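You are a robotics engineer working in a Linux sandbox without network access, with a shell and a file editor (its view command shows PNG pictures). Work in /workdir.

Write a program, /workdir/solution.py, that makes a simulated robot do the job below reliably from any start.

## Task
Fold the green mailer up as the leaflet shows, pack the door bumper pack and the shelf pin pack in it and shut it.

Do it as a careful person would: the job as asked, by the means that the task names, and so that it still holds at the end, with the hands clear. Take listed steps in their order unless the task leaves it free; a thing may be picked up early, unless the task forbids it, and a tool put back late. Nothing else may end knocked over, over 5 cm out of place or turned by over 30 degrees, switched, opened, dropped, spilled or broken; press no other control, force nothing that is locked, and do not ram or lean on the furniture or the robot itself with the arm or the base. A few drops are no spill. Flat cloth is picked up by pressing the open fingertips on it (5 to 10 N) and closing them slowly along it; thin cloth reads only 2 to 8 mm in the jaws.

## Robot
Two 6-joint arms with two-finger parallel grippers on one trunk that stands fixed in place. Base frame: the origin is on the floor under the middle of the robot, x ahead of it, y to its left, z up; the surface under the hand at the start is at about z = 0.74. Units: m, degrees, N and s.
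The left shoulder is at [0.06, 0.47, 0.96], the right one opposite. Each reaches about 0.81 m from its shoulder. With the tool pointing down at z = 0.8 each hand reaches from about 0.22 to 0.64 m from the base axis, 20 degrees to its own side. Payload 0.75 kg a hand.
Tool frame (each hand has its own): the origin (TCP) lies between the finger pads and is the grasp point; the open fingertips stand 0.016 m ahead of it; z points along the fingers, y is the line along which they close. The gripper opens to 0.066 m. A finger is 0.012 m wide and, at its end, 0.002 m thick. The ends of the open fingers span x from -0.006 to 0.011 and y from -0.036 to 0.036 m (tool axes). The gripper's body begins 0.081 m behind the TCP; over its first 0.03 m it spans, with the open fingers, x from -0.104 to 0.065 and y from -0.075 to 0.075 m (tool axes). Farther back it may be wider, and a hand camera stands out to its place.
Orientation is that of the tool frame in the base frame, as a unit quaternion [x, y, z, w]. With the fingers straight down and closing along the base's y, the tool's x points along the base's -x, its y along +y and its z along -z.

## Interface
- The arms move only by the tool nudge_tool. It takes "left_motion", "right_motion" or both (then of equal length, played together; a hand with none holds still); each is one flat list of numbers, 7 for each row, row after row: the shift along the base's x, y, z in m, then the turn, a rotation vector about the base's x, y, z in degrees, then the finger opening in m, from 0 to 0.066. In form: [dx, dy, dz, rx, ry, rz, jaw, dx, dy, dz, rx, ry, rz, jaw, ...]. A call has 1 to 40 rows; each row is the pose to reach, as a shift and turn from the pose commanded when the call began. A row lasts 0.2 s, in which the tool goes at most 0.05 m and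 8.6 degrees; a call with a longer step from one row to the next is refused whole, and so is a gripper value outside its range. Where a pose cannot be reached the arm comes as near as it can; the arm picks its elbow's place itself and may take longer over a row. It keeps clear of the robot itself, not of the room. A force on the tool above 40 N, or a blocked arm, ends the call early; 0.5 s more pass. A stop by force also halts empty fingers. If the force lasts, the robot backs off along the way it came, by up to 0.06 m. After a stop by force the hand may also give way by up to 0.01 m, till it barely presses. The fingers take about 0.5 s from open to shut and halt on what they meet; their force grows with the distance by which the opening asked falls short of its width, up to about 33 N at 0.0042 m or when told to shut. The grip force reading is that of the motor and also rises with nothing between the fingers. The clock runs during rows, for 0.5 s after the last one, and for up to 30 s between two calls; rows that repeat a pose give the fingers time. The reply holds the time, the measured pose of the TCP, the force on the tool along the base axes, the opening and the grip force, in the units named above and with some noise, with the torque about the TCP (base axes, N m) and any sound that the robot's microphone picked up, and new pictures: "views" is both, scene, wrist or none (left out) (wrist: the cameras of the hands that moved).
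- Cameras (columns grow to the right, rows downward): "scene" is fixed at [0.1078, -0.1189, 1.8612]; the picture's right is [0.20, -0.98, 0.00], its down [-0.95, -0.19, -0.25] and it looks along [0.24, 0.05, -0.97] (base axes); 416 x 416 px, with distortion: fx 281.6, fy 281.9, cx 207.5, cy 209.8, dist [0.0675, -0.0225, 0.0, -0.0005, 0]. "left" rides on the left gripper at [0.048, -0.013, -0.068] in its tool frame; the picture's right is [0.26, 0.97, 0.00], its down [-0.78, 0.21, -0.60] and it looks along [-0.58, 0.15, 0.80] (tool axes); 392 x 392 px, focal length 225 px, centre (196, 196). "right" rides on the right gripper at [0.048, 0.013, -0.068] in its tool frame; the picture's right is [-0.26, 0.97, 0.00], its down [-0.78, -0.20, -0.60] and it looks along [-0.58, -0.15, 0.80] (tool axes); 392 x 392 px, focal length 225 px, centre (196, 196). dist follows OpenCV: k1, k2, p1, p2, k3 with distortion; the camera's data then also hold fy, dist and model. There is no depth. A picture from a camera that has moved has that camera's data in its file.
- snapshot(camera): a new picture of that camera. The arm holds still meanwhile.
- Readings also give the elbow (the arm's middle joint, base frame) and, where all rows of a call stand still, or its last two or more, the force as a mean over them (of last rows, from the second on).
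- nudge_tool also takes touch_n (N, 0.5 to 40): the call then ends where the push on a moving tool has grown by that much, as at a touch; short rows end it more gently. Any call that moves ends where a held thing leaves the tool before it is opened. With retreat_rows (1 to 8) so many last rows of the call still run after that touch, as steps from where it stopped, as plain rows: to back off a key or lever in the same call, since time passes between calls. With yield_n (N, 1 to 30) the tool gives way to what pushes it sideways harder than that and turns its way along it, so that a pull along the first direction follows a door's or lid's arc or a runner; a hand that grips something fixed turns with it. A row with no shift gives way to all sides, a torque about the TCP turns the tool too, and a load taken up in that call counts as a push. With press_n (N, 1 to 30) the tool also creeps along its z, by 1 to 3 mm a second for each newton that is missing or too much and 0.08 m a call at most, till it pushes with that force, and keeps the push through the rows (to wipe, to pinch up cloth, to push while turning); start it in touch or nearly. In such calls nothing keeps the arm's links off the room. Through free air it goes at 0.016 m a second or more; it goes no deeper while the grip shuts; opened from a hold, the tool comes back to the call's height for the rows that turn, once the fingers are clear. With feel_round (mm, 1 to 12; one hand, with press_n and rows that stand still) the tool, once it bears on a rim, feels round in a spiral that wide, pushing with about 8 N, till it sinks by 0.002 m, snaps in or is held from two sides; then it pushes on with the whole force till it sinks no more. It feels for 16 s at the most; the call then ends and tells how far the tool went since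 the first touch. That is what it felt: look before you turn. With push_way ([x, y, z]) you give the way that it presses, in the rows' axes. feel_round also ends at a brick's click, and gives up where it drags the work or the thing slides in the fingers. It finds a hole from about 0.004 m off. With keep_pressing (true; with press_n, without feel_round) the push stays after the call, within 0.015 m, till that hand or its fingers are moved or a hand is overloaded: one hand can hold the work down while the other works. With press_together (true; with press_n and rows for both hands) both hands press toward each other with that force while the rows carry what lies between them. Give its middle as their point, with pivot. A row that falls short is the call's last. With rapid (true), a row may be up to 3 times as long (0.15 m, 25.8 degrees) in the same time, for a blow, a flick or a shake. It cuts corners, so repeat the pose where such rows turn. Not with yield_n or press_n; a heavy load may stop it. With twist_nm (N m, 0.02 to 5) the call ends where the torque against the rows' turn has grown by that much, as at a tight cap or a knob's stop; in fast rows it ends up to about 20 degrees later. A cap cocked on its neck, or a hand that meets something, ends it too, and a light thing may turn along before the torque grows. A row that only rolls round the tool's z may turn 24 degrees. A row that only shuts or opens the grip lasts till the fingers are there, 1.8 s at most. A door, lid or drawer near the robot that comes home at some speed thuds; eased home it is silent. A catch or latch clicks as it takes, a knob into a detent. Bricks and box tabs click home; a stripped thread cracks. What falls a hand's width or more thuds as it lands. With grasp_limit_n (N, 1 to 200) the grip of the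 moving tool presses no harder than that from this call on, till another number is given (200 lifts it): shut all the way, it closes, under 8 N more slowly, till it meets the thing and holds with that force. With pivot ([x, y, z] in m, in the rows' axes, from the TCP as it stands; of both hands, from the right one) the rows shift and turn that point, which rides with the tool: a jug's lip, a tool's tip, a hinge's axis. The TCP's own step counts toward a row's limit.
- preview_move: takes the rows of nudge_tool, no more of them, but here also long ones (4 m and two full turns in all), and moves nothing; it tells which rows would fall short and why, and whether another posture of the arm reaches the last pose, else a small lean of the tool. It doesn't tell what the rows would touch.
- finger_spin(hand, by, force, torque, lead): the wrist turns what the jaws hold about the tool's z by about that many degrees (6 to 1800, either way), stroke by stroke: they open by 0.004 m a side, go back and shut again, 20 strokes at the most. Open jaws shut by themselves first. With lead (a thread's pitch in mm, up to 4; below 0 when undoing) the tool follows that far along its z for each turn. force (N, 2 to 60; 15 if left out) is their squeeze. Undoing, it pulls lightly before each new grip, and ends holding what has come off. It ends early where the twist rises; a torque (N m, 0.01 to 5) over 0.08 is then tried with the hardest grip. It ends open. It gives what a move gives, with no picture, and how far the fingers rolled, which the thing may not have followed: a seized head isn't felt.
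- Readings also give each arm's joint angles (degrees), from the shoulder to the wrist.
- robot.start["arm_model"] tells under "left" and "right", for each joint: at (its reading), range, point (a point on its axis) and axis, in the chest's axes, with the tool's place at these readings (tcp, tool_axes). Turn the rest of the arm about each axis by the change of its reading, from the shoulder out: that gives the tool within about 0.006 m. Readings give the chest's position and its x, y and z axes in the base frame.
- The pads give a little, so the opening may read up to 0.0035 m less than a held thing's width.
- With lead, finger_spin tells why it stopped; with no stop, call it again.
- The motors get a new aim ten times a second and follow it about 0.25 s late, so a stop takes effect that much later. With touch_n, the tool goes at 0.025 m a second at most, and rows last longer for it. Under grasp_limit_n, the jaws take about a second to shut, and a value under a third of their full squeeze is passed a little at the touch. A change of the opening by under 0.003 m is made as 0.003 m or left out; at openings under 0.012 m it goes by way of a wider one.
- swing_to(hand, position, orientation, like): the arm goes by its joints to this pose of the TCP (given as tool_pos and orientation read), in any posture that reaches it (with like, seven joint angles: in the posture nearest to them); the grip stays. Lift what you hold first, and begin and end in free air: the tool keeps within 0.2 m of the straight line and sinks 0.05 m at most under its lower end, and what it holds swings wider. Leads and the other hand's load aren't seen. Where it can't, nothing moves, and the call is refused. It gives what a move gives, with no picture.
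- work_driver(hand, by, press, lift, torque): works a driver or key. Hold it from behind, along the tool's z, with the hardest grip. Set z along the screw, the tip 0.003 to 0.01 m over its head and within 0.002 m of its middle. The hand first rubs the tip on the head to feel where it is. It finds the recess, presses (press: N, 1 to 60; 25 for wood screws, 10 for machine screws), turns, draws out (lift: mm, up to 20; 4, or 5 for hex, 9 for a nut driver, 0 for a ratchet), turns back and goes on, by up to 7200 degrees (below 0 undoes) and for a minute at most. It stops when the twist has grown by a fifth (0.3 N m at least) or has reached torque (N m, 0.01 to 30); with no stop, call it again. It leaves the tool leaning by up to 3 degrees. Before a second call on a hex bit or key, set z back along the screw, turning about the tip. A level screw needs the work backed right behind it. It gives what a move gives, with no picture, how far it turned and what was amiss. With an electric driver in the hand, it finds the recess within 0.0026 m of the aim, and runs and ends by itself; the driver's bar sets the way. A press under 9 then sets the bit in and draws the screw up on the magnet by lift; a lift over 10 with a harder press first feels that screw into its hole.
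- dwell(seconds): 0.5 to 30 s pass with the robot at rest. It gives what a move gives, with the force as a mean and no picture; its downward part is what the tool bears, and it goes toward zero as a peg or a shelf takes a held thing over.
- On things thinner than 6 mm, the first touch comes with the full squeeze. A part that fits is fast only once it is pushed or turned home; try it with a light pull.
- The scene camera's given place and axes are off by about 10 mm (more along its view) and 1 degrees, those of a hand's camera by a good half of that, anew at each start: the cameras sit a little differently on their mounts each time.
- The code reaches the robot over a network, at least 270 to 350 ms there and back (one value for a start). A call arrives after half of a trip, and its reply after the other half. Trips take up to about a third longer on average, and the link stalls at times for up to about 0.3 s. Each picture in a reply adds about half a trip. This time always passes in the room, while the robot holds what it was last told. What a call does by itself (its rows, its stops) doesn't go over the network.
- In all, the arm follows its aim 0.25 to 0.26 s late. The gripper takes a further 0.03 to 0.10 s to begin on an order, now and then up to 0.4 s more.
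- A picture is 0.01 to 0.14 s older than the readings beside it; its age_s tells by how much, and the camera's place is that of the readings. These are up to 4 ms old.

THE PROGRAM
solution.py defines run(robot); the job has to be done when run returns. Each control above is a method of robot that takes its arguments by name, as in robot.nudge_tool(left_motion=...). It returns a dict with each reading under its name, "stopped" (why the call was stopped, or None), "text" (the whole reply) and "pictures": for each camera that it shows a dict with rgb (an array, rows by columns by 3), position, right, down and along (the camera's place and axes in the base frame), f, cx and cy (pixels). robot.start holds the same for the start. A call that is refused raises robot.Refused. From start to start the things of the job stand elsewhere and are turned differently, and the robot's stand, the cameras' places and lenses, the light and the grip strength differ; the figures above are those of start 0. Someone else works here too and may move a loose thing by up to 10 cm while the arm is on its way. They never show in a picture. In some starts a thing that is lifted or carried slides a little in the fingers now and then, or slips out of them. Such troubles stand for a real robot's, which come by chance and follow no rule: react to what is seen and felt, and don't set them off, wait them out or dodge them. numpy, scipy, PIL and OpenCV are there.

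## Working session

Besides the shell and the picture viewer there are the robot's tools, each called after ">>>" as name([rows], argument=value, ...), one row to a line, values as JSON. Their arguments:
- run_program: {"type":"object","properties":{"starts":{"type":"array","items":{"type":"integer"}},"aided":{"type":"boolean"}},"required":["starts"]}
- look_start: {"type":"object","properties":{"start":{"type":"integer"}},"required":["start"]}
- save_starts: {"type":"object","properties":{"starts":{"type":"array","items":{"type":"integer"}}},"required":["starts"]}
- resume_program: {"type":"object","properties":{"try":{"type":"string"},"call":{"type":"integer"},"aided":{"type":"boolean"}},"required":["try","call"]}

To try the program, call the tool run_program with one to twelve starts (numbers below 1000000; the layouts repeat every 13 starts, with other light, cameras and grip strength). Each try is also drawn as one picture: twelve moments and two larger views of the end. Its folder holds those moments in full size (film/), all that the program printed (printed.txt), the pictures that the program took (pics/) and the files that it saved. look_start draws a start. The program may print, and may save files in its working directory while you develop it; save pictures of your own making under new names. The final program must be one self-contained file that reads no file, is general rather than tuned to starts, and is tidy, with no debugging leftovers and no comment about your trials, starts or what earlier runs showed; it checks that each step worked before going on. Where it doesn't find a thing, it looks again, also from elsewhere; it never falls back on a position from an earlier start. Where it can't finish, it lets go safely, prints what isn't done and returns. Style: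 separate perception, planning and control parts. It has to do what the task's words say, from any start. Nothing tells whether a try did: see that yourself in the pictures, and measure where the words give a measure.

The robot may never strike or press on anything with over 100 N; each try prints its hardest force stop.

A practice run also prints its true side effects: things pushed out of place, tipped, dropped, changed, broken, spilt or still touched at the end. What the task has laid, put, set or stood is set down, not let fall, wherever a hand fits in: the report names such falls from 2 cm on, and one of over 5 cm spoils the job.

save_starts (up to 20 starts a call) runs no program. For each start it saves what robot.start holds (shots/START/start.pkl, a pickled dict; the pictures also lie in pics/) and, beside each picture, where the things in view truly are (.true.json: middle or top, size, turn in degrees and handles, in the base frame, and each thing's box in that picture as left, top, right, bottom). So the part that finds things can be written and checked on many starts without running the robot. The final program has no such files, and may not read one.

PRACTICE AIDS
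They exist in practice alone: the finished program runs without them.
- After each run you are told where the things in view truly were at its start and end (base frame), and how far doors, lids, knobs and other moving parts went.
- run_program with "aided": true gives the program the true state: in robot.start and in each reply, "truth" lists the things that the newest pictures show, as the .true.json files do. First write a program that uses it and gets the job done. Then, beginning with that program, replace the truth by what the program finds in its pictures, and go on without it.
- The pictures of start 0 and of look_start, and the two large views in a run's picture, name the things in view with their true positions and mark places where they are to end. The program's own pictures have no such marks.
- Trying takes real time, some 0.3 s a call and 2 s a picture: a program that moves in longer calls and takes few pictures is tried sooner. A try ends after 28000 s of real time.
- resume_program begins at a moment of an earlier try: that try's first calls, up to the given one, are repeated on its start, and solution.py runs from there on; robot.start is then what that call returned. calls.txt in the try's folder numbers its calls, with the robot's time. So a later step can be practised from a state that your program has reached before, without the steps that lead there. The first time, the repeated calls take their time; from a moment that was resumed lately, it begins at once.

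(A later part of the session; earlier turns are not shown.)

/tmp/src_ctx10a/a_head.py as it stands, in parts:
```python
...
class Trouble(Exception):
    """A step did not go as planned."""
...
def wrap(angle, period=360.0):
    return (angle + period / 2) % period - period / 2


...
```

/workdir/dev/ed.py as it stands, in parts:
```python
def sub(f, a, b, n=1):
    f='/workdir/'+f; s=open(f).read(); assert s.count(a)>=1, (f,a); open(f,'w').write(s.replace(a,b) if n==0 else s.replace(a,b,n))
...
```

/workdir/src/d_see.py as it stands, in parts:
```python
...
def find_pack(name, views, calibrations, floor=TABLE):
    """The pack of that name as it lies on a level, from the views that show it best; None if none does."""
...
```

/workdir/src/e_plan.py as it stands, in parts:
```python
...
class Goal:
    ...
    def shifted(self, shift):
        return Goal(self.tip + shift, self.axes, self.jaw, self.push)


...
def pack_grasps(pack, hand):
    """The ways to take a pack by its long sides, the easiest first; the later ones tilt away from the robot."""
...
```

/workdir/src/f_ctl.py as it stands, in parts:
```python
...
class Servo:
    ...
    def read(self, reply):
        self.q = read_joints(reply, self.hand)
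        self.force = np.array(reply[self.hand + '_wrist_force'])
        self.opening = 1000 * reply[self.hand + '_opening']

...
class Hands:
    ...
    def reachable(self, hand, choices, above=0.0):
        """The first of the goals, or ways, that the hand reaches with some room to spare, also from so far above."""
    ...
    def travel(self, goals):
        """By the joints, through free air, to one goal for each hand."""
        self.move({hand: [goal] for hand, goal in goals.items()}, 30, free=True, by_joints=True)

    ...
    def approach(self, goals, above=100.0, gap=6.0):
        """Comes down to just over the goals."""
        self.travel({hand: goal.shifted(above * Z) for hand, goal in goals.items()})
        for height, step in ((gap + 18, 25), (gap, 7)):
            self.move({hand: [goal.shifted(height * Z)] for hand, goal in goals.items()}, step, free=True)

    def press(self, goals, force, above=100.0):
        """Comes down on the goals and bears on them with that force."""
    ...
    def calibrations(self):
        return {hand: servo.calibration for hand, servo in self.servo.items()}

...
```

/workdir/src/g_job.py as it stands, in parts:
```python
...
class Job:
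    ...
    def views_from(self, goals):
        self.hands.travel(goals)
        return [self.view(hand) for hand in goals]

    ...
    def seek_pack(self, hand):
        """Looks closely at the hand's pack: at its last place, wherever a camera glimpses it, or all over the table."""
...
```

```bash
cd /workdir; sed -n 1,290p src/g_job.py
```

```text
# ======================================================================= the job

class Job:
    """Goes through the leaflet's steps; each is done, looked at, and done again where it has not worked."""

    def __init__(self, robot):
        self.hands, self.mailer, self.packs = Hands(robot), None, dict.fromkeys(HANDS)
        self.unhidden, self.bent, self.clicks = dict.fromkeys(HANDS, 1), {}, dict.fromkeys(HANDS, 0)
        self.laden, self.lid_home = None, False

    def steps(self):
        return [('find the mailer', self.survey), ('clear the packs away', self.park_packs),
                ('bring the blank within reach', self.place_blank), ('fold the front wall', self.front_wall),
                ('fold the back wall', self.back_wall), ('fold the ears in', self.ears),
                ('fold the outer side walls', self.outer_walls), ('lock the right side wall', lambda: self.side('right')),
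                ('lock the left side wall', lambda: self.side('left')), ('fold the tuck flap', self.tuck),
                ('fold the wings', self.wings), ('put the packs in', self.pack), ('shut the lid', self.shut)]

    def achieve(self, done, act, *parts, tries=4):
        """Acts and looks, at those parts above all, until it is done."""
        for _ in range(tries):
            if done():
                return
            try:
                act()
            except Trouble as trouble:
                print('Backing off, as', trouble)
                self.let_go()
            self.look(*parts)
        if not done():
            raise Trouble('it did not work in %d tries' % tries)

    def let_go(self):
        """Frees both hands; a pack is set down first."""
        hands = self.hands
        for hand in sorted(HANDS, key=lambda hand: hands[hand].push[2] < -15):
            laden = hand == self.laden
            hands.back_off(hand, 0 if laden or hands[hand].opening < 1 else OPEN, PACK_GRIP if laden else FULL_GRIP)
        if self.laden:
            self.set_aside(self.laden)

    # ------------------------------------------------------------------- looking

    def view(self, hand):
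        view = self.hands.view(hand)
        view.clear *= self.unhidden[hand]
        return view

    def views_from(self, goals):
        self.hands.travel(goals)
        return [self.view(hand) for hand in goals]

    def survey(self):
        """Looks at the flat blank from many sides, which also tells how arms and cameras truly stand."""
        hands = self.hands
        for height in (990, 1030, 960):
            views = self.views_from({hand: Goal(np.array([340, 40, height]) + 240 * outward(hand), DOWN, OPEN) for hand in HANDS})
            for poses in zip(*(SURVEY[hand] for hand in HANDS)):
                views += self.views_from({hand: Goal(*hands[hand].calibration.tip(np.radians(q))) for hand, q in zip(HANDS, poses)})
            self.unhidden = {hand: beside_fingers([view for view in views if view.hand == hand]) for hand in HANDS}
            for view in views:
                view.clear *= self.unhidden[view.hand]
            rough = find_blank(views, hands.calibrations())
            if rough is None:
                continue
            calibrations, self.mailer, self.scatter = calibrate(views[2:], rough)
            if (self.scatter > 8).sum() <= 2:
                for hand in HANDS:
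                    hands[hand].calibration = calibrations[hand]
                    self.packs[hand] = find_pack(PACK_OF[hand], views, calibrations)
                return self.look()
        raise Trouble('the flat blank is not to be made out')

    def look(self, *parts):
        """Both hands go up and see how the mailer lies; those parts may stand in any way."""
        calibrations, choices = self.hands.calibrations(), [shapes(part) for part in parts]
        lettering = 0.1 * (self.mailer['lid'] > 60)
        for distance, tolerated in ((360, 0.2), (385, 0.2), (420, 0.28), (360, 0.35)):
            views = self.views_from({hand: self.hands.reachable(hand, overviews(self.mailer, hand, distance)) for hand in HANDS})
            seen = track(views, calibrations, self.mailer, choices)
            if seen[1] > 0.2 + lettering:
                seen = min(seen, track(views, calibrations, search(views, calibrations, self.mailer), choices), key=lambda fit: fit[1])
            if seen[1] < tolerated + lettering:
                shift, self.mailer = self.mailer.away(seen[0].place), seen[0]
                if shift < 50:
                    return
            elif distance == 385:
                choices += [shapes(part) for part in ('back', 'front') if part not in parts and not self.mailer.fixed(part)]
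        raise Trouble('the mailer is not to be made out')

    def glance(self, hand, flap):
        """A look at a flap on the table, with that hand's camera from where it is."""
        choices = [[{hand + ' outer': angle} for angle in (0, 4, 8, 12)]] * flap.endswith('inner')
        choices += [[{flap: angle} for angle in (0, 10, 20, 30)]]
        mailer, misfit = track([self.view(hand)], self.hands.calibrations(), self.mailer, choices, 3)
        if misfit > 0.4 or self.mailer.away(mailer.place) > 15:
            raise Trouble('the mailer is not where it was')
        self.mailer = mailer

    def seek_pack(self, hand):
        """Looks closely at the hand's pack: at its last place, wherever a camera glimpses it, or all over the table."""
        hands, name = self.hands, PACK_OF[hand]
        last = self.packs[hand].foot if self.packs[hand] else glimpse(name, [hands.scene()])
        for spot, distance in [(last, CLOSE)] * (last is not None) + [(spot, FAR) for spot in search_spots(hand)]:
            for _ in range(4):
                away = self.mailer.away(spot)
                views = self.views_from({hand: hands.reachable(hand, close_ups(hand, spot, FAR if away < 200 else distance))})
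                pack = find_pack(name, views, hands.calibrations(), TABLE + CARD * (away < 90))
                if pack and distance == CLOSE and np.linalg.norm(pack.foot - spot) < 45:
                    self.packs[hand] = pack
                    return pack
                spot, distance = pack.foot if pack else glimpse(name, views + [hands.scene()]), CLOSE
                if spot is None:
                    break
        raise Trouble('the %s is not to be seen' % name)

    # ------------------------------------------------------------------- the packs

    def pick_up(self, hand):
        """Takes the hand's pack by its long sides and lifts it a little."""
        hands = self.hands
        grasp = hands.reachable(hand, pack_grasps(self.seek_pack(hand), hand), 70)
        hands.approach({hand: grasp}, 70, 18)
        hands.move({hand: [grasp]}, 6, free=True)
        hands.move({hand: [Goal(jaw=0)] + [Goal()] * 5}, grasp_limit_n=PACK_GRIP)
        self.laden = hand
        self.check_hold(hand)
        hands.move({hand: [Goal(grasp.tip + 16 * Z)]}, 8)

    def check_hold(self, hand):
        if abs(self.hands[hand].opening + 1 - Pack.SIZES[PACK_OF[hand]][1]) > 5:
            self.laden = None
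            raise Trouble('the %s is not between the fingers' % PACK_OF[hand])

    def put_down(self, hand, goal, play):
        """Lowers the pack to the goal, opens by `play` and goes up."""
        hands = self.hands
        hands.move({hand: [goal.shifted(8 * Z)]}, 15, free=True)
        self.check_hold(hand)
        hands.move({hand: [goal, Goal(), Goal(jaw=min(hands[hand].opening + play, OPEN)), Goal(), Goal()]}, 3)
        self.laden = None
        hands.withdraw([hand], 115 * Z, grasp_limit_n=FULL_GRIP)

    def set_aside(self, hand):
        """Takes the pack to its place at the side of the table."""
        hands, goal = self.hands, Goal(np.r_[PARKING[hand], TABLE + GRASP_HEIGHT], leaning(X, GRASP_LEAN, -X))
        hands.travel({hand: goal.shifted((hands[hand].aimed()[0] - goal.tip) * Z)})
        self.put_down(hand, goal, 20)
        self.packs[hand] = Pack(PACK_OF[hand], *PARKING[hand], 0)

    def park_packs(self):
        """Makes room for the blank's side flaps and for the hands."""
        for hand in HANDS:
            def clear():
                pack = self.packs[hand] or self.seek_pack(hand)
                return ((pack.corners()[:, :2] - PARKING[hand]) @ outward(hand)[:2]).min() > -65

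            def park():
                self.pick_up(hand)
                self.set_aside(hand)
            self.achieve(clear, park, tries=6)

    def pack(self):
        hands = self.hands
        for hand in HANDS:
            def packed():
                pack = find_pack(PACK_OF[hand], [self.view(side) for side in HANDS], hands.calibrations(), TABLE + CARD)
                if pack and self.mailer.away(pack.foot) < 100:
                    self.packs[hand] = pack
                return pack is not None and in_box(self.mailer, pack)

            def put_in():
                self.bring_to(PACKING_PLACE, 15)
                self.pick_up(hand)
                place, tip = pack_place(self.mailer, hand), hands[hand].aimed()[0]
                if self.mailer.away(tip) > 100:
                    beside, *over = pack_route(self.mailer, hand)
                    hands.travel({hand: beside})
                    self.check_hold(hand)
                    hands.move({hand: over}, 20, free=True)
                self.put_down(hand, place, 9)
            self.achieve(packed, put_in, tries=6)

    # ------------------------------------------------------------------- moving the mailer

    def bring_to(self, place, slack):
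        """Sees to it that the mailer lies within `slack` of that place."""
        move = self.drag if self.mailer['front'] < 60 else self.carry
        self.achieve(lambda: self.mailer.off(place) < slack, lambda: move(place), tries=6)

    def drag(self, place):
        """Slides the flat blank under two fingertips."""
        hands, route = self.hands, drag_route(self.mailer, place)
        ways = {hand: hands.reachable(hand, drag_ways(route, hand), 100) for hand in HANDS}
        hands.press({hand: way[0] for hand, way in ways.items()}, DRAG_FORCE)
        self.mailer = self.mailer.placed(*place)
        hands.move(ways, 12)
        hands.move({hand: [way[-1].shifted(-0.7 * hands[hand].miss() * (1, 1, 0))] for hand, way in ways.items()})
        hands.withdraw(HANDS, 100 * Z)

    def carry(self, place):
        """Takes the mailer by its front wall, which is lifted a little."""
        hands, mailer = self.hands, self.mailer
        hand = 'left' if mailer.y + place[1] > -20 else 'right'
        hands.approach({hand: wall_pinch(mailer, hand, 30)}, 80, 0)
        hands.move({hand: [Goal(jaw=0)] + [Goal()] * 3})
        self.check_pinch(hand)
        offset = (hands[hand].now()[0] - wall_pinch(mailer, hand).tip) * (0, 0, 1)
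        self.mailer = mailer.placed(*place)
        hands.move({hand: [wall_pinch(mailer, hand).shifted(offset + 5 * Z), wall_pinch(self.mailer, hand).shifted(offset + 5 * Z)]}, 12, free=True)
        hands.move({hand: [wall_pinch(self.mailer, hand).shifted(offset + Z), Goal(), Goal(jaw=24), Goal(), Goal()]})
        hands.withdraw([hand], 90 * Z)

    def place_blank(self):
        self.bring_to(WALL_PLACE, 14)

    # ------------------------------------------------------------------- folding

    def hold(self, hand, pose, above=100.0):
        self.hands.press({hand: holding(self.mailer, *pose)}, HOLD_FORCE, above)

    def check_pinch(self, hand):
        if not 0.8 < self.hands[hand].opening < 6:
            raise Trouble('the card is not between the fingers')

    def top(self, name):
        return overfold(name, self.bent.get(name), self.mailer[name])

    def scoop(self, hand, holder, *flap):
        """With the other hand holding the card in line, raises a flap's edge off the table."""
        hands = self.hands
        self.hold(OTHER[hand], holder)
        hands.approach({hand: Scoop(self.mailer, *flap).start()}, 90, 20)
        for _ in range(6):
            self.glance(hand, flap[0])
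            scoop = Scoop(self.mailer, *flap)
            if scoop.gap > 7:
                return scoop
            hands.move({hand: [scoop.start().shifted(5 * Z)]}, 7, free=True)
            hands.move({hand: [scoop.start(), Goal(push=-3 * Z), Goal()]}, 2)
            hands.move({hand: scoop.engage(), OTHER[hand]: [Goal(push=6 * scoop.flap.out - HOLD_FORCE * Z)]}, 1.5)
            hands.move({hand: scoop.lift()}, 14)
            hands.move({OTHER[hand]: [Goal(push=-HOLD_FORCE * Z)]})
        raise Trouble('the %s does not come off the table' % flap[0])

    def front_wall(self):
        self.achieve(lambda: self.mailer['front'] > 80, self.raise_front, 'front', 'left front ear', 'right front ear')

    def raise_front(self):
        hands, top, angle = self.hands, self.top('front'), self.mailer['front']
        self.bring_to(WALL_PLACE, 16)
        flap = ('front', 30, self.mailer.right)
        if angle < 35:
            scoop = self.scoop('right', FRONT_HOLD, *flap)
            way = scoop.under(SCOOP_LEAN) + scoop.overfolding(10, top)
        else:
            self.hold('left', FRONT_HOLD)
            scoop = Scoop(self.mailer, *flap)
            way = scoop.overfolding(angle - 15, top)
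            hands.approach({'right': Goal(way[0].tip, way[0].axes, way[0].jaw)}, 90)
        hands.move({'right': way}, 7)
        hands.insist('right')
        hands.dwell(5)
        self.bent['front'] = top
        self.note('held', 'right')
        back = scoop.overfolding(70, top)
        hands.move({'right': [Goal(back[-4].tip), Goal(back[0].tip, push=0 * Z), Goal(back[0].tip + 12 * scoop.flap.out)]}, 10)
        hands.withdraw(HANDS, 80 * Z)
        self.mailer = self.mailer.folded({'front': 88, 'left front ear': -26, 'right front ear': -26})

    def back_wall(self):
        self.achieve(lambda: self.mailer['back'] > 73 and self.mailer['lid'] < -20, self.raise_back,
                     'back', 'left back ear', 'right back ear')

    def take_wing(self, top):
        """Gets the left wing between the fingers and the other hand on the base. Gives the stages of the way up."""
        hands = self.hands
        if self.mailer['back'] < 7:
            scoop = self.scoop('left', LID_HOLD, 'left wing', 198, -self.mailer.back)
            stages = crank_stages(0, top)
            hands.move({'left': scoop.under(40) + [scoop.bending(scoop.flap.bent(8), 20, 14, 45)] + wing_entry(self.mailer, 'left', stages[0])}, 6)
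            hands.withdraw(['right'], 30 * Z)
            self.hold('right', CRANK_HOLD, 75)
        else:
            self.hold('right', CRANK_HOLD)
            stages = crank_stages(self.mailer['back'], top)
            stages[0][1] = self.mailer['lid']
            way = under_wing(self.mailer, 'left', stages[0])
            hands.approach({'left': way[0]}, 90, 0)
            hands.move({'left': way + wing_entry(self.mailer, 'left', stages[0])}, 6)
```

```bash
cd /workdir; sed -n 290,540p src/g_job.py
```

```text
            hands.move({'left': way + wing_entry(self.mailer, 'left', stages[0])}, 6)
        self.check_pinch('left')
        return stages

    def raise_back(self):
        """The lid, held by its wing, cranks the back wall up and over while it stays leaning back itself."""
        hands, top = self.hands, self.top('back')
        self.bring_to(LID_PLACE, 10)
        stages, mailer = self.take_wing(top), self.mailer
        hands.move({'left': [crank(mailer, 'left', *stage) for stage in stages[1:] if stage[0] <= 120]}, 8)
        self.check_pinch('left')
        hands.withdraw(['right'], mailer.way(30, -20, 110))
        self.hold('right', FLAP_HOLD)
        hands.move({'left': [crank(mailer, 'left', *stage) for stage in stages if stage[0] > 120]}, 8)
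        hands.dwell(3)
        hands.insist('left', 1)
        hands.dwell(4)
        self.check_pinch('left')
        self.bent['back'] = top
        self.note('held', 'left', HANDS)
        rest = (88, -38, 0, 20)
        hands.move({'left': [wing_pinch(mailer, 'left', *stage, push=share * hands['left'].push) for *stage, share in
                             between([(*stages[-1], 1), (125, -51, 0, 24, 0.6), (*rest, 0)], 7)]}, 10)
        hands.move({'left': [Goal(jaw=40), Goal(), Goal(), wing_pinch(mailer, 'left', *rest, depth=85)]}, 15)
        hands.withdraw(HANDS, 80 * Z)
        self.mailer = mailer.folded({'back': 86, 'lid': -37, 'left wing': 5, 'left back ear': -25, 'right back ear': -25})

    def ears(self):
        for hand in HANDS:
            names = ['%s %s ear' % (hand, wall) for wall in ('back', 'front')]
            left_open = lambda: [name for name in names if self.mailer[name] < 85.5 and self.top(name) > self.bent.get(name, 0) + 2
                                 or self.mailer[name] < 78]
            self.achieve(lambda: not left_open(), lambda: self.push_ears(hand, left_open()), *names)

    def push_ears(self, hand, names):
        hands = self.hands
        self.bring_to(BOX_PLACE, 9)
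        self.hold(OTHER[hand], ASIDE[OTHER[hand]])
        for name in names:
            wall, top = name.split()[1], self.top(name)
            way = ear_way(self.mailer, hand, wall, top)
            hands.approach({hand: way[0]}, 90)
            hands.move({hand: way}, 9)
            hands.dwell(6)
            self.bent[name] = top
            hands.move({hand: [ear_push(self.mailer, hand, wall, *row) for row in between([(top, 1), (88, 0), (60, 0)], 4)]}, 15)
            hands.withdraw([hand], self.mailer.way(SIDE[hand] * 20, 0, 70))
            self.mailer = self.mailer.folded({name: 90})
        hands.withdraw([OTHER[hand]], 90 * Z)

    def outer_walls(self):
        for hand in HANDS:
            self.achieve(lambda: self.mailer[hand + ' outer'] > 30, lambda: self.raise_side(hand), hand + ' side')

    def raise_side(self, hand):
        hands = self.hands
        self.bring_to(BOX_PLACE, 15)
        scoop = self.scoop(hand, LOCK_HOLD[OTHER[hand]], hand + ' inner', 8, -self.mailer.back)
        way = [scoop.bending(side_folded(self.mailer, hand, outer, over).frame(hand + ' inner'), over / 2, depth, lean)
               for outer, over, depth, lean in between(SIDE_RISE, 5)]
        hands.move({hand: scoop.under(36) + way}, 9)
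        hands.dwell(3)
        hands.move({hand: [Goal(way[-4].tip), Goal(way[11].tip, push=0 * Z), Goal(way[10].tip + 25 * scoop.flap.out)]}, 15)
        hands.withdraw(HANDS, 100 * Z)
        self.mailer = side_folded(self.mailer, hand, 46, 16)

    def side(self, hand):
        """The inner wall's tabs click into the base; without a click, a wall that stays down after all tries must do."""
        try:
            self.achieve(lambda: self.mailer.locked(hand) and self.clicks[hand] >= 2, lambda: self.lock_side(hand), hand + ' side')
        except Trouble:
            if not self.mailer.locked(hand):
                raise
            print('The %s inner wall is down, but only %d of its 2 tabs clicked.' % (hand, self.clicks[hand]))

    def press_ear(self, hand, wall):
        """Bears on an ear's top edge, so that its wall stands upright."""
        self.hands.approach({hand: ear_press(self.mailer, hand, wall, 0, 0)}, 80, 5)
        self.hands.move({hand: [ear_press(self.mailer, hand, wall, *row) for row in between([(0, 0), (0, 3), (1, 6)], 6)]}, 4)

    def straighten(self, hand):
        """Front and back wall sag outward, and their ears then stand too high for the side wall to go over them."""
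        ears = [(side, wall) for wall in ('front', 'back') for side in HANDS
                if self.mailer['%s %s ear' % (side, wall)] > 96 and self.mailer.over(side) < 55
                or side != hand and self.mailer[wall] < (88 if wall == 'front' else 82)]
        for side, wall in ears:
            name = '%s %s ear' % (side, wall)
            self.press_ear(side, wall)
            self.hands.dwell(6)
            self.hands.withdraw([side], 110 * Z)
            self.mailer = self.mailer.folded({wall: 90, name: min(self.mailer[name], 91)})
        if ears:
            self.look()

    def lock_side(self, hand):
        hands, holder = self.hands, OTHER[hand]
        self.bring_to(BOX_PLACE, 15)
        if not self.mailer.locked(holder):
            self.straighten(hand)
        mailer, (up, down) = self.mailer, side_ways(self.mailer, hand)
        before = hands.clicks - self.clicks[hand] * mailer.locked(hand)
        self.hold(holder, LOCK_HOLD[holder])
        hands.approach({hand: Goal(up[0].tip, up[0].axes, up[0].jaw)}, 70, 8)
        hands.move({hand: up}, 8)
        self.note('up', hand, HANDS)
        hands.withdraw([holder], 90 * Z)
        if not mailer.locked(holder):
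            self.mailer = mailer.folded({'back': max(mailer['back'] - 2, 80)})
        self.press_ear(holder, 'back')
        hands.move({hand: down}, 8)
        hands.dwell(3)
        self.note('over', hand, HANDS)
        self.squeeze(hand, down[-1])
        self.seat(hand, before + 2)
        hands.move({hand: [Goal(axes=wall_grip(mailer, hand, 0).axes, push=0 * Z)]
                    + [Goal(jaw=jaw) for jaw in (14, 20, 30, 30, 30, 30)]}, grasp_limit_n=FULL_GRIP)
        self.clicks[hand] = hands.clicks - before
        self.mailer = mailer.folded({hand + ' outer': 90, hand + ' top': 81, hand + ' inner': 99, 'front': 90.5, 'back': 89})
        if self.clicks[hand] < 2:
            self.mailer = side_folded(mailer, hand, 52, 105)
            hands.move({hand: sum(side_ways(self.mailer, hand), [])[::-1]}, 12)
        hands.withdraw([hand], 100 * Z)
        hands.withdraw([holder], 90 * Z)

    def squeeze(self, hand, start):
        """Shuts the fingers on the doubled side wall, till its tabs stand over their slots."""
        hands = self.hands
        for lean in (7, 10, 13):
            hands.move({hand: side_squeeze(self.mailer, hand, start, hands[hand].now()[0][2] + 1, lean)}, 8)
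            self.note('shut', hand, HANDS)
            if 6 < hands[hand].opening < 11:
                return
            hands.move({hand: [start, Goal(), Goal()]}, 8)
        raise Trouble('the %s inner wall does not lie against the outer one' % hand)

    def seat(self, hand, clicks):
        """Bears down and rocks the wall: leaning in, the inner finger drags the tabs into their slots; leaning out, with
        a looser grip, the outer one slips after it."""
        hands = self.hands
        hands.move({hand: [Goal(push=-SEAT_FORCE * Z)] + [Goal()] * 3})
        for lean, grip in ((-5, SEAT_GRIP), (5, FULL_GRIP)) * 7:
            aim, height = hands[hand].aimed()[0], hands[hand].now()[0][2]
            if hands.clicks >= clicks or height < TABLE + 5.5:
                return
            spot = np.r_[aim[:2], max(height, aim[2] - 1.2)]
            hands.move({hand: [Goal(spot, wall_grip(self.mailer, hand, share * lean).axes) for share in np.linspace(-0.8, 1, 8)]
                        + [Goal()] * 4}, grasp_limit_n=grip)
            self.note('rock %d' % lean, hand)

    def tuck(self):
        self.achieve(lambda: self.mailer['tuck'] > 60, self.bend_tuck, 'lid')

    def bend_tuck(self):
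        self.bring_to(BOX_PLACE, 15)
        self.hold('right', LOCK_HOLD['right'])
        lid, top = self.mailer['lid'], self.top('tuck')
        self.lead_tuck([(lid, top)], (lid, 0.59 * top), 44)
        self.bent['tuck'] = top

    def lead_tuck(self, stages, rest, jaw):
        """Takes the tuck flap from the side, leads lid and flap through those angles, and lets go where they will rest."""
        hands, mailer = self.hands, self.mailer
        start = mailer['lid'], mailer['tuck']
        hands.approach({'left': tuck_pinch(mailer, *start, -20, jaw)}, 70, 0)
        hands.move({'left': [tuck_pinch(mailer, *start), Goal(jaw=0)] + [Goal()] * 4}, 10)
        self.check_pinch('left')
        hands.move({'left': [tuck_pinch(mailer, *row) for row in between([start, *stages], 26)]}, 8)
        hands.dwell(6)
        self.note('held', 'left', HANDS)
        hands.move({'left': [tuck_pinch(mailer, *row) for row in between([stages[-1], rest], 3)]
                    + [Goal(jaw=24), Goal(), Goal(), tuck_pinch(mailer, *rest, -75)]}, 15)
        hands.withdraw(HANDS, 90 * Z)
        self.mailer = mailer.folded({'lid': rest[0], 'tuck': rest[1]})

    def wings(self):
        names = {hand: hand + ' wing' for hand in HANDS}
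        open_wings = lambda: [hand for hand, name in names.items() if self.mailer[name] < (84 if self.bent.get(name, 0) < 170 else 72)]
        self.achieve(lambda: not open_wings(), lambda: self.bend_wing(open_wings()[0]), *names.values(), tries=7)

    def bend_wing(self, hand):
        hands, name = self.hands, hand + ' wing'
        self.bring_to(BOX_PLACE, 15)
        self.hold(OTHER[hand], WING_HOLD[OTHER[hand]])
        mailer, top = self.mailer, self.top(name)
        way, way_back = wing_ways(mailer, hand, top)
        hands.approach({hand: way[0].shifted(35 * SIDE[hand] * mailer.right)}, 80, 0)
        hands.move({hand: way}, 8)
        if top > 168:
            hands.move({hand: [Goal(way[-1].tip - 4 * mailer.frame('lid').normal, jaw=0, push=0 * Z)] + [Goal()] * 7}, 8, grasp_limit_n=CARD_GRIP)
        hands.dwell(6)
        self.bent[name] = top
        self.note('held', hand)
        hands.move({hand: way_back}, 10, grasp_limit_n=FULL_GRIP)
        hands.withdraw([hand], 75 * SIDE[hand] * mailer.right)
        hands.withdraw(HANDS, 90 * Z)
        self.mailer = mailer.folded({name: 88})

    def shut(self):
        def is_shut():
            if self.mailer['lid'] > 85:
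                self.hands.dwell(10)
                self.look('lid')
            return self.mailer['lid'] > 85 and self.lid_home

        def go_on():
            lid = self.mailer['lid']
            (self.close_lid if lid < 5 else self.reopen if lid < 68 else self.press_lid)()
        self.achieve(is_shut, go_on, 'lid', tries=7)

    def close_lid(self):
        """The hand tips the lid forward, pinches the tuck flap in behind the front wall and presses the lid home."""
        hands = self.hands
        self.bring_to(PACKING_PLACE, 20)
        mailer = self.mailer
        start, upright = (mailer['lid'] - 3, mailer['tuck'], 12), (10, mailer['tuck'], 3)
        hands.press({'right': wall_press(mailer)}, 10)
        first = corner_grip(mailer, *start, 20)
        hands.approach({'left': first.shifted(-70 * mailer.right)}, 50, 0)
        hands.move({'left': [first] + [corner_grip(mailer, *row) for row in between([start, upright], 8)] + [Goal(push=-6 * Z)]}, 8)
        hands.withdraw(['right'], mailer.way(110, -10, 70))
        hands.travel({'right': viewing('right', mailer.at(40, 0, 80), mailer.way(1, -0.1, 0.9), 230)})
        self.note('lid', 'left', ['right'])
        hands.move({'left': tucking_way(mailer)}, 12, grasp_limit_n=CARD_GRIP)
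        self.note('lid', 'left', ['right'])
        hands.move({'left': [corner_grip(mailer, *row) for row in between([(70, 128, 0), (72, 112, 25)], 8)]}, 8, grasp_limit_n=FULL_GRIP)
        self.press_home(74)

    def press_lid(self):
        """For a lid whose tuck flap is in the box, but not all the way."""
        lid = min(self.mailer['lid'], 84)
        self.hands.approach({'left': lid_press(self.mailer, lid)}, 70)
        self.press_home(lid)

    def press_home(self, lid):
        """Presses the lid down; the finger's height tells whether it is home, which pictures from above do not."""
        hands = self.hands
        hands.move({'left': [lid_press(self.mailer, angle) for angle in np.r_[lid:92:2, 92.5]] + [Goal(push=-12 * Z)]}, 8)
        hands.insist('left')
        hands.dwell(5)
        self.lid_home = hands['left'].now()[0][2] < lid_press(self.mailer, 89).tip[2]
        self.note('lid %.1f' % (hands['left'].now()[0][2] - lid_press(self.mailer, 91).tip[2]), 'left', ['right'])
        hands.withdraw(['left'], 90 * Z)
        self.mailer = self.mailer.folded({'lid': 90, 'tuck': 90})

    def reopen(self):
        """A lid that has sprung half open is bent back, since the pinch on its crease needs it to push against the hand."""
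        self.hands.press({'right': side_press(self.mailer)}, 15, 70)
        self.lead_tuck([(-48, 90)], (-26, 68), 30)
```

```bash
cd /workdir; cat dev/build.py; echo ------; cat dev/h.py; echo ------; cat dev/dry.py; echo -----; cat dev/ed.py; ls runs | tail -20; df -h /workdir | tail -1
```

```text
# build.py FIRST LAST [run folder with checkpoint] [true] [x=extra.py]
import sys,glob,pickle,zlib,base64
a=sys.argv[1:]; first,last=int(a[0]),int(a[1]); run=next((x for x in a[2:] if x[0].isdigit()),None); ck=None
if run:
    run=glob.glob('/workdir/runs/%s*'%run)[0]; CK=pickle.load(open(run+'/ck.pkl','rb')); raw=pickle.dumps({**pickle.loads(CK[next((x for x in a[2:] if x[0]=='c' and x[1:].isdigit()),first)]),'U':CK['fingers']}); ck=base64.b64encode(zlib.compress(raw)).decode(); print('resume',run.split('/')[-1],'call',pickle.loads(raw)['n'])
src=''.join(open(f).read() for f in sorted(glob.glob('/workdir/src/[a-g]_*.py')))
ex=''.join(open(x[2:]).read() for x in a if x.startswith('x='))
open('/workdir/solution.py','w').write(src+'\nFIRST, LAST, TRUE_EYES, CHECKPOINT = %r\n'%((first,last,'true' in a,ck),)+open('/workdir/dev/h.py').read()+ex)
------

# ---- development harness
import pickle as _pk, builtins as _bi, traceback as _tb, base64 as _b64, zlib as _zl
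np.set_printoptions(precision=1, suppress=True, linewidth=200)
TN = lambda n: n + ' wall' if n.split()[-1] in ('front', 'back', 'outer', 'inner') else n.replace('tuck', 'tuck flap').replace('top', 'wall top').replace('wing', 'lid wing')
AB = lambda n: ''.join(w[0] for w in n.split()) if ' ' in n else n
_out, _log, _T, _ck = [], [], {}, {}
def print(*a, **k): _out.append(' '.join(str(x) for x in a))
def _truth(r): return {t['name'].replace('green mailer ', ''): t for t in r.get('truth') or []}
def _fmt(m, names=CREASES):
    if m['left top'] > 60 and m['right top'] > 60 and getattr(_job, 'quiet', 0): names = [n for n in names if n.split()[-1] not in ('ear', 'outer', 'inner')]
    return '@%.0f %.0f %.1f ' % (m.x, m.y, m.yaw) + ' '.join(('%s=%.1f' if n.split()[-1] in ('top', 'inner', 'outer') and m[n] > 60 else '%s=%.0f') % (AB(n), m[n]) for n in names if abs(m[n]) > 1.5)
class _Spy:
    def __init__(s, robot):
        s._r = robot; s.start = robot.start; s.Refused = robot.Refused; s.n = 0; s.dry = getattr(robot, 'dry', None) is True; s.fresh = {}
        _log.append(('start', {}, robot.start, 0)); _T.update(_truth(robot.start))
    def __getattr__(s, n):
        f = getattr(s._r, n)
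        def g(**kw):
            if n != 'snapshot' and '_job' in globals() and not s.dry: _ck['c%d' % s.n] = _pk.dumps(_save(_job))
            r = f(**kw); s.n += 1; _log.append((n, kw, r, s.n)); T = _truth(r); _T.update(T); s.fresh.update(T)
            for w in ('click', 'thud', 'crack', 'tear', 'snap', 'crunch'):
                if n != 'snapshot' and w in r.get('text', ''): i = r['text'].index(w); print('   sound', s.n, r['text'][max(i - 25, 0):i + 30].replace('\n', ' ')); break
            return r
        return g
def _true_mailer(m, T):
    if 'green mailer' not in _T: return m
    t = _T['green mailer']; m = m.placed(1e3 * t['centre'][0], 1e3 * t['centre'][1], t['yaw']).folded({n: T[TN(n)]['now'] for n in CREASES if TN(n) in T})
    ks = [n for n in ('front', 'back', 'left outer', 'right outer') if TN(n) in T]
    if ks: m = m.placed(*least_squares(lambda p: np.r_[np.concatenate([m.placed(*p).frame(n).origin[:2] - 1e3 * np.array(T[TN(n)]['pivot'][:2]) for n in ks]), p[0] - m.x, p[1] - m.y, p[2] - m.yaw], [m.x, m.y, m.yaw]).x)
    a, b = getattr(_job, 'gauge', ((0, 0, 0), (0, 0, 0))); p = about(Z, b[2] - a[2])[:2, :2] @ (m.x - a[0], m.y - a[1])
    return m.placed(p[0] + b[0], p[1] + b[1], m.yaw + b[2] - a[2])
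def _note(s, tag, hand=None, cams=None):
    r = s.hands.robot
    if r.dry: return
    r.fresh = {}
    for c in cams or ([hand] if hand else ['scene']): r.snapshot(camera=c)
    m = _true_mailer(s.mailer, r.fresh) if _T else s.mailer; M = np.array([m.right, m.back, Z]); tilt = r.fresh.get('green mailer', {}).get('tilt')
    print(r.n, tag, _fmt(m, [n for n in CREASES if TN(n) in r.fresh]), 'TILT%d' % tilt if tilt else '', *([] if hand is None else ['| miss', M @ s.hands[hand].miss(), 'F', M @ s.hands[hand].force, 'op %.1f' % s.hands[hand].opening]))
Job.note = _note
_track = track; _looks = []
def track(views, cals, mailer, *a, **k):
    r = _job.hands.robot
    if r.dry: return mailer, 0.1
    _looks.append(dict(n=r.n, nv=len(views), m=(mailer.x, mailer.y, mailer.yaw, mailer.angles), a=a, k=k, cal={h: c.values for h, c in cals.items()}, q=[v.q for v in views]))
    if _T:
        t = _true_mailer(mailer, _T); _looks[-1]['true'] = (t.x, t.y, t.yaw, t.angles)
    if TRUE_EYES and _T:
        print(r.n, 'TRUE', _fmt(t)); return t, 0.1
    m, d = _track(views, cals, mailer, *a, **k)
    if _T: print(r.n, 'S%d' % len(views), _fmt(m), '| mf%.2f' % d, 'e%.1f %.1f %.1f' % (m.x - t.x, m.y - t.y, m.yaw - t.yaw), ' '.join('%s%+.0f' % (AB(n), m[n] - t[n]) for n in CREASES if abs(m[n] - t[n]) > (1.5 if n in ('front', 'back') else 3.5)))
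    else: print(r.n, 'S%d' % len(views), _fmt(m), '| mf%.2f' % d)
    return m, d
_find_pack = find_pack
def find_pack(name, views, cals, *a, **k):
    p = _find_pack(name, views, cals, *a, **k); t = _T.get(name)
    if t and len(views) < 3: print(_job.hands.robot.n, 'PACK', name[:5], 'true', np.round(1e3 * np.array(t['centre'])), t['yaw'], t.get('tilt'), 'seen', p and (np.round(p.foot[:2]), round(p.yaw)))
    return p
def _save(j):
    S = {h: {**j.hands[h].__dict__, 'calibration': j.hands[h].calibration.values} for h in HANDS}; m = j.mailer
    return dict(n=j.hands.robot.n, S=S, m=m and (m.x, m.y, m.yaw, m.angles), P={k: p and (*p.foot[:2], p.yaw, p.foot[2]) for k, p in j.packs.items()}, T=dict(_T), clicks=j.hands.clicks,
                X={k: v for k, v in j.__dict__.items() if k not in ('hands', 'mailer', 'packs', 'unhidden')})
def _load(j, c):
    for h in HANDS: j.hands[h].__dict__.update(c['S'][h]); j.hands[h].calibration = Calibration(h, c['S'][h]['calibration'])
    j.mailer = c['m'] and Mailer(*c['m']); j.packs = {k: p and Pack(PACK_OF[k], *p) for k, p in c['P'].items()}; j.hands.clicks = c['clicks']; j.unhidden = c['U']; j.hands.robot.n = c['n']; _T.update(c['T']); j.__dict__.update(c['X'])
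def run(robot):
    global _job
    spy = _Spy(robot); c = CHECKPOINT and _pk.loads(_zl.decompress(_b64.b64decode(CHECKPOINT)))
    if c and 'left_tool_pos' not in spy.start:
        spy.start = dict(spy.start)
        for h in HANDS: spy.start.update({h + '_joint angles': np.insert(np.degrees(c['S'][h]['q']), 2, 0), h + '_tool_pos': forward(h, c['S'][h]['q'])[0] / 1e3, h + '_wrist_force': [0, 0, 0], h + '_opening': 0})
    try:
        j = _job = Job(spy)
        if c: _load(j, c)
        if spy.dry: robot.attach(j)
        steps = j.steps(); i = FIRST
        for i, (name, step) in list(enumerate(steps))[FIRST:LAST + 1]:
            _ck[i] = _pk.dumps(_save(j)); print('== step', i, name, 'call', spy.n, 't %.0f' % j.hands.reply.get('time', 0))
            j.quiet = i > 8; step()
            if i == 0 and _T and not spy.dry: t = _true_mailer(j.mailer, _truth(spy.start)); j.gauge = (t.x, t.y, t.yaw), (j.mailer.x, j.mailer.y, j.mailer.yaw)
            if i == 0 and not spy.dry: print('cal', *[j.hands[h].calibration.values for h in HANDS], 'scatter', j.scatter, _fmt(j.mailer), [(p.foot[:2], round(p.yaw)) for p in j.packs.values() if p])
        _ck[i + 1] = _pk.dumps(_save(j)); print('== end call', spy.n, 't %.0f' % j.hands.reply.get('time', 0))
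    except BaseException:
        t = _tb.format_exc(); print(" < ".join(l.strip().split("line ")[-1] for l in t.splitlines() if l.strip().startswith("File"))[-300:], t.splitlines()[-1])
    finally:
        if not spy.dry:
            _ck['fingers'] = _job.unhidden; _pk.dump(_log, open('log.pkl', 'wb')); _pk.dump(_ck, open('ck.pkl', 'wb')); _pk.dump(_looks, open('looks.pkl', 'wb')); open('out.txt', 'w').write('\n'.join(_out) + '\n')
------
# dry run: a robot with play that checks the rows and the clearances; eyes return what is expected
import sys,pickle,numpy as np
from scipy.spatial import cKDTree
from scipy.spatial.transform import Rotation as Rot
g={}; exec(compile(open('/workdir/solution.py').read(),'solution.py','exec'),g)
c={}; exec(open('/workdir/dev/chk.py').read(),c); H=('left','right'); N=int(sys.argv[1]) if len(sys.argv)>1 else 4
QUIET='q=1' in sys.argv; SK={}; LF=[(617,-207,570,-610),(521,-170,603,-570),(600,-70,555,-475),(529,-269,624,-681),(618,-60,555,-310),(608,-115,570,-535),(545,-150,525,-570),(430,-298,562,-673),(575,-345,620,-750),(645,-330,570,-730),(662,-90,668,-500),(640,-230,590,-630),(491,-233,557,-620)]
def skin(h,jaw):
    k=(h,round(jaw/4)*4)
    if k not in SK:
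        out,names=[],[]
        for n,b in c['hand_parts'](h,k[1]).items():
            m=7 if n in('rail','body','d405','fing+','fing-') else 3; t=np.linspace(0,1,m); e=sum((x.ravel()%1==0)*1 for x in np.meshgrid(t,t,t)); P=c['_samp'](b,m)[e>=2]; out.append(P); names+=[n.strip('+-')]*len(P)
        SK[k]=np.vstack(out),np.array(names)
    return SK[k]
class Fake:
    class Refused(Exception): pass
    dry=True
    def __init__(s,n):
        s.start=pickle.load(open(f'/workdir/shots/{n}/start.pkl','rb')); s.r=dict(s.start); s.n=0
    def attach(s,j):
        s.goal={}; pl=j.hands._play
        def play(rows,o): s.rows=rows; return pl(rows,o)
        j.hands._play=play
        s.j=j; s.q={h:j.hands[h].q for h in H}; s.p={}; s.R={}; s.jaw={h:j.hands[h].jaw for h in H}
        for h in H: s.p[h],s.R[h]=j.hands[h].command; s.put(h)
        s.off={h:j.hands[h].model[12:].copy() for h in H}
    def put(s,h):
        q=s.q[h]; p,R=g['forward'](h,q); s.r[h+'_tool_pos']=list(p/1e3); s.r[h+'_joint angles']=list(np.insert(np.degrees(q),2,0)); s.r[h+'_opening']=s.jaw[h]/1e3
    def check(s,W):
        P={}; m=s.j.mailer; m=getattr(s.j,'shape',None) or m
        def w(k,d,lim):
            if d<lim: W[k]=min(W.get(k,99),d)
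        for h in H:
            tip,R=s.j.hands[h].calibration.tip(s.goal[h]); S,nm=skin(h,s.jaw[h]); A=P[h]=S@R.T+tip; hi=~np.isin(nm,['tip','fing'])
            w(h[0]+'/table',A[hi,2].min()-740,10); w(h[0]+'/PLATE',np.hypot(np.maximum(A[:,0]-160,0),np.maximum(A[:,2]-830,0)).min(),24)
            hh=A[:,2]-740; yy=A[:,1]-.15*hh; z=(yy<-40)&(hh<275)
            if z.any(): w(h[0]+'/HULL',(np.interp(yy,[-673,-298,-233,-170,-150,-60],[530,430,485,521,545,612])+.57*hh-A[:,0])[z].min(),12)
            a,b=np.array(LF[N],float).reshape(2,2); e=(b-a)/np.linalg.norm(b-a); nn=np.array([-e[1],e[0]]); t=(A[:,:2]-a)@e; d=((A[:,:2]-a)@nn-.58*hh)*.865
            w(h[0]+'/LEAFLET',np.sqrt(np.maximum(-t,0)**2+np.maximum(t-410,0)**2+np.minimum(d,0)**2+np.maximum(hh-265,0)**2).min(),25)
            w(h[0]+'/elbow',np.degrees(s.q[h][2]),30); w(h[0]+'/elbow5',np.degrees(s.q[h][4]),19); w(h[0]+'/elbowHI',np.degrees(g['JOINT_HIGH']-s.q[h]).min(),7); w(h[0]+'/roll',180-np.degrees(np.abs(s.q[h][[3,5]]).max()),20)
            if getattr(s,'held',0)==h:
                L,Wd,Ht=g['Pack'].SIZES[g['PACK_OF'][h]]; K=np.array([(x,y,z) for x in np.linspace(-L/2,L/2,7) for y in (-Wd/2,0,Wd/2) for z in (-5,13)]); xa=g['unit'](R[:,0]*(1,1,0)); K=tip+K[:,:1]*xa+K[:,1:2]*R[:,1]+K[:,2:]*g['Z']
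                for n in g['PANELS']:
                    if n!='base': w('PACK/'+g['AB'](n),c['pdist'](m,n,K).min(),12)
            if m is not None and A[:,2].min()<1010 and not QUIET:
                for n in g['PANELS']:
                    if n=='base' or m.corners(n)[:,2].max()<748: continue
                    d=c['pdist'](m,n,A); i=np.where(hi,d-6,d).argmin(); w('%s.%s/%s'%(h[0],nm[i],g['AB'](n)),d[i],10 if hi[i] else 3)
        w('HANDS',cKDTree(P['left']).query(P['right'],distance_upper_bound=60)[0].min(),30)
    def nudge_tool(s,**kw):
        s.r=dict(s.r); s.n+=1; D=np.radians([.17,.72,.43,.25,.2,.2]); M={h:np.array(kw[h+'_motion']).reshape(-1,7) for h in H if h+'_motion' in kw}; W={}; end={}
        for h,m in M.items():
            mm=np.r_[np.zeros((1,7)),m]; dd=np.linalg.norm(np.diff(mm[:,:3],axis=0),axis=1).max(); assert dd<=.05,dd; assert 0<=m[:,6].min() and m[:,6].max()<=.066,m[:,6]
            rr=Rot.from_rotvec(mm[:,3:6],degrees=True); a=np.degrees((rr[1:]*rr[:-1].inv()).magnitude()).max(); assert a<=8.6,a
        for i in range(len(m)):
            for h,m in M.items():
                p=s.p[h]+1e3*m[i,:3]; R=Rot.from_rotvec(m[i,3:6],degrees=True).as_matrix()@s.R[h]; end[h]=p,R
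                q=g['inverse'](h,p+s.off[h][:3],R@g['turn'](s.off[h][3:]),s.q[h]); q=q+g['weight_sag'](h,q); sv=s.j.hands[h]
                s.q[h]=np.clip(s.q[h],q-D,q+D); s.jaw[h]=1e3*m[i,6]
                if s.rows[h][i][4].any(): s.q[h]=s.rows[h][i][1]
            for h in H: s.goal[h]=s.rows[h][i][1] if h in M else s.j.hands[h].aim
            if i%2==0 or i==len(m)-1: s.check(W)
        for h in M:
            s.p[h],s.R[h]=end[h]; s.put(h)
            if s.jaw[h]==0: s.r[h+'_opening']=.0083 if any(f.name in ('squeeze','seat') for f in __import__('traceback').extract_stack()) else .0018
            if s.jaw[h]==0 and kw.get('grasp_limit_n',200)==12: s.held=h
            if s.jaw[h]>0 and getattr(s,'held',0)==h: s.held=None
            if getattr(s,'held',0)==h: s.r[h+'_opening']=(44 if h=='left' else 49)/1e3
        if QUIET: W={k:v for k,v in W.items() if '.' not in k}
        if W and set(W)!=getattr(s,'W',0):
            s.W=set(W)
            import traceback; fr=[f for f in traceback.extract_stack() if f.filename=='solution.py' and (hasattr(g['Job'],f.name) or f.name=='_exp')]
            g['print']('  ',s.n,'>'.join(f.name for f in fr if f.name!='achieve'),fr[-1].line[:50] if fr[-1].line and not QUIET else '','::',' '.join('%s %.0f'%kv for kv in W.items()))
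        s.r['time']+=.2*len(m)+.9; s.r['text']=''; s.r['stopped']=None; s.r['heard']='click, click' if any(f.name=='seat' for f in __import__('traceback').extract_stack()) and 'grasp_limit_n' not in kw else ''
        return s.r
    def snapshot(s,camera): return s.start
    def dwell(s,seconds): s.r['time']+=seconds; return s.r
f=Fake(N); T={t['name']:t for t in __import__('json').load(open(f'/workdir/shots/{N}/pics/000_scene.true.json'))} if 0 else None
class V:
    def __init__(s,p,h=None,q=None): s.hand=h; s.clear=1
g['View']=V; g['beside_fingers']=lambda v:1
o=dict(a.split('=') for a in sys.argv[2:] if '=' in a); OFF=np.array(eval(o.get('off','0,0,0')),float)
g['find_blank']=lambda *a:g['Mailer'](*c['TP'][N])
g['calibrate']=lambda v,m:({h:g['Calibration'](h) for h in H},m,np.zeros(14))
import json
T={t['name']:t for k in ('scene','left','right') for t in (lambda d:d if isinstance(d,list) else d.get('things',[]))(json.load(open(f'/workdir/shots/{N}/pics/000_{k}.true.json')))}
PK={n:g['Pack'](n,1e3*T[n]['centre'][0],1e3*T[n]['centre'][1],T[n]['yaw']) for n in g['PACK_OF'].values()}
g['find_pack']=lambda name,*a,**k:PK[name]
pd=g['Job'].put_down
def put_down(s,hand,goal,play):
    pd(s,hand,goal,play); n=g['PACK_OF'][hand]; x=goal.axes[:,0]; PK[n]=g['Pack'](n,*goal.tip[:2],np.degrees(np.arctan2(x[1],x[0])))
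g['Job'].put_down=put_down
def fake_track(views,cals,m,choices=(),drift=15):
    if len(views)==1: return m.folded({n:20 for ch in choices for n in ch[0]}),.1
    for P in (g['WALL_PLACE'],g['LID_PLACE'],g['BOX_PLACE'],g['PACKING_PLACE']):
        if m.off(P)<1e-6: m=m.placed(*(P+OFF))
    return m,.1
g['track']=fake_track
g['run'](f); print('\n'.join(l[-420:] if 'File' in l else l[:int(o.get('w',210))] for l in g['_out'] if not (QUIET and l.startswith('==')))); print('dry',f.n,'calls',round(f.r['time']),'s')
-----
def sub(f, a, b, n=1):
    f='/workdir/'+f; s=open(f).read(); assert s.count(a)>=1, (f,a); open(f,'w').write(s.replace(a,b) if n==0 else s.replace(a,b,n))
def cut(f, a, b, new):
    f='/workdir/'+f; s=open(f).read(); i=s.index(a); j=s.index(b,i+1) if b else len(s); open(f,'w').write(s[:i]+new+s[j:])
A,B,C,D,P,F,G='src/a_head.py src/b_arm.py src/c_mailer.py src/d_see.py src/e_plan.py src/f_ctl.py src/g_job.py'.split()
060_start40
060_start41
060_start42
060_start43
060_start44
060_start45
060_start51
061_start51
061_start52
061_start53
061_start54
061_start55
061_start56
061_start57
061_start58
061_start59
061_start60
061_start61
061_start62
062_start53
/dev/vda        252G  5.8G   76G   8% /
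```

```bash
cd /workdir; cat dev/o.py; cat /tmp/k1.py; ls runs/061_start52; head -c 1500 runs/061_start52/printed.txt; head -5 runs/061_start52/calls.txt
```

```text
# o.py RUN [from step] [to step] [w=width] [n=max lines]: compact out.txt
import sys,glob,re
a=[x for x in sys.argv[1:] if '=' not in x]; o=dict(x.split('=') for x in sys.argv[1:] if '=' in x)
lo,hi=int(a[1]) if len(a)>1 else 0,int(a[2]) if len(a)>2 else 99
for r in sorted(glob.glob('/workdir/runs/%s*'%a[0])):
    print('#',r.split('/')[-1]); step=0; seen={}; out=[]; prev={}
    for l in open(r+'/out.txt'):
        l=' '.join(l.split())
        if l.startswith('cal'): continue
        m=re.match(r'== step (\d+) .* call (\d+)',l)
        if m: step=int(m[1]); l='== %s c%s'%(m[1],m[2])
        l=re.sub(r' [lr][ti][+-]\d+| [lr][oti]=90\.0','',l).replace('(array(','').replace('])',']').replace('.,',',').replace('. ',' ').replace('.]',']')
        if l.startswith('sound'): l='sound %s %s'%(l.split()[1],l.split('heard:')[-1])
        if '@' in l and 'full' not in o:
            kind='S' if re.match(r'\d+ S\d',l) else 'T'; p=prev.setdefault(kind,{})
            def f(m):
                k,v=m[1],float(m[2]); same=k in p and abs(p[k]-v)<(1.5 if kind=='T' else 2.5) and step>=lo
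                if not same and lo<=step: p[k]=v
                return '' if same else m[0]
            l=re.sub(r' (\w+)=(-?[\d.]+)',f,l)
        if not lo<=step<=hi and 'Trouble' not in l and 'Error' not in l: continue
        k=re.sub(r'^\d+ ','',l); seen[k]=seen.get(k,0)+1
        if seen[k]>2 or (seen[k]>1 and 'PACK' in k): continue
        if 'g' in o and not re.search(o['g'],l): continue
        out.append(l[:int(o.get('w',190))])
    n=int(o.get('n',70)); print('\n'.join(out if len(out)<=n else out[:n-3]+['...']+out[-2:]))
import pickle,glob,sys,re,numpy as np
for d in sorted(glob.glob('/workdir/runs/%s*'%sys.argv[1])):
    L=pickle.load(open(d+'/log.pkl','rb')); out=open(d+'/out.txt').read().splitlines(); by={n:r for k,kw,r,n in L if k!='snapshot'}
    full=max(r.get(h+'_grip_force',0) for r in by.values() for h in ('left',)),max(r.get('right_grip_force',0) for r in by.values())
    s=''
    for l in out:
        m=re.match(r'(\d+) (shut|rock)',l)
        if m:
            n=int(m[1]); r=by[max(k for k in by if k<=n)]; h='right' if not re.search(r'lt=[5-9]\d',l) else 'left'
            t=re.search(h[0]+r't=([\d.]+)',l); z=re.search(r'miss \[(.*?)\]',l)[1].split()[2]
            s+=('\n   '+h[0] if m[2]=='shut' else '')+' %s/%s(g%.0f)'%(t and t[1],z,r[h+'_grip_force'])
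        if 'sound' in l: s+=' C'*l.count('click')
    print(d[-7:],'max grip',full,s)
    for k,kw,r,n in L:
        if r.get('stopped'): print('     stop',n,r['stopped'][:110])
calls.txt
ck.pkl
film
film.png
log.pkl
looks.pkl
out.txt
pics
printed.txt
solution.py
1 4.3 s nudge_tool
2 4.6 s snapshot
3 5.1 s snapshot
4 13.4 s nudge_tool
5 13.7 s snapshot
```

```bash
cd /workdir; cat > /tmp/p1.py <<'EOF'
exec(open('/workdir/dev/ed.py').read())
sub(G,'''        """Takes the hand's pack by its long sides and lifts it a little."""
        hands = self.hands
        grasp = hands.reachable(hand, pack_grasps(self.seek_pack(hand), hand), 70)
        hands.approach({hand: grasp}, 70, 18)
''','''        """Takes the hand's pack by its long sides, if a last look shows it still there, and lifts it a little."""
        hands, pack = self.hands, self.seek_pack(hand)
        grasp = hands.reachable(hand, pack_grasps(pack, hand), 70)
        now = find_pack(pack.name, self.views_from({hand: grasp.shifted(70 * Z)}), hands.calibrations(), pack.foot[2])
        if now is None or np.linalg.norm(now.foot - pack.foot) > 10 or abs(wrap(now.yaw - pack.yaw, 180)) > 12:
            raise Trouble('the %s is no longer where it was' % pack.name)
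        hands.descend({hand: grasp}, 18)
''')
sub(F,'''        self.travel({hand: goal.shifted(above * Z) for hand, goal in goals.items()})
        for height''','''        self.travel({hand: goal.shifted(above * Z) for hand, goal in goals.items()})
        self.descend(goals, gap)

    def descend(self, goals, gap):
        for height''')
EOF
python3 /tmp/p1.py; python3 dev/build.py 0 12; time python3 dev/dry.py 7 q=1 | tail -15
```

```text
   5 survey>views_from  :: r/LEAFLET 19
   41 place_blank>bring_to>drag  :: r/elbowHI 5
   125 ears>push_ears  :: r/LEAFLET 19
   126 ears>push_ears  :: r/HULL 10 r/LEAFLET 16 r/elbow5 18
   275 pack>pick_up  :: r/LEAFLET 22
dry 302 calls 1223 s
real	0m8.353s
user	0m8.292s
sys	0m0.119s
```

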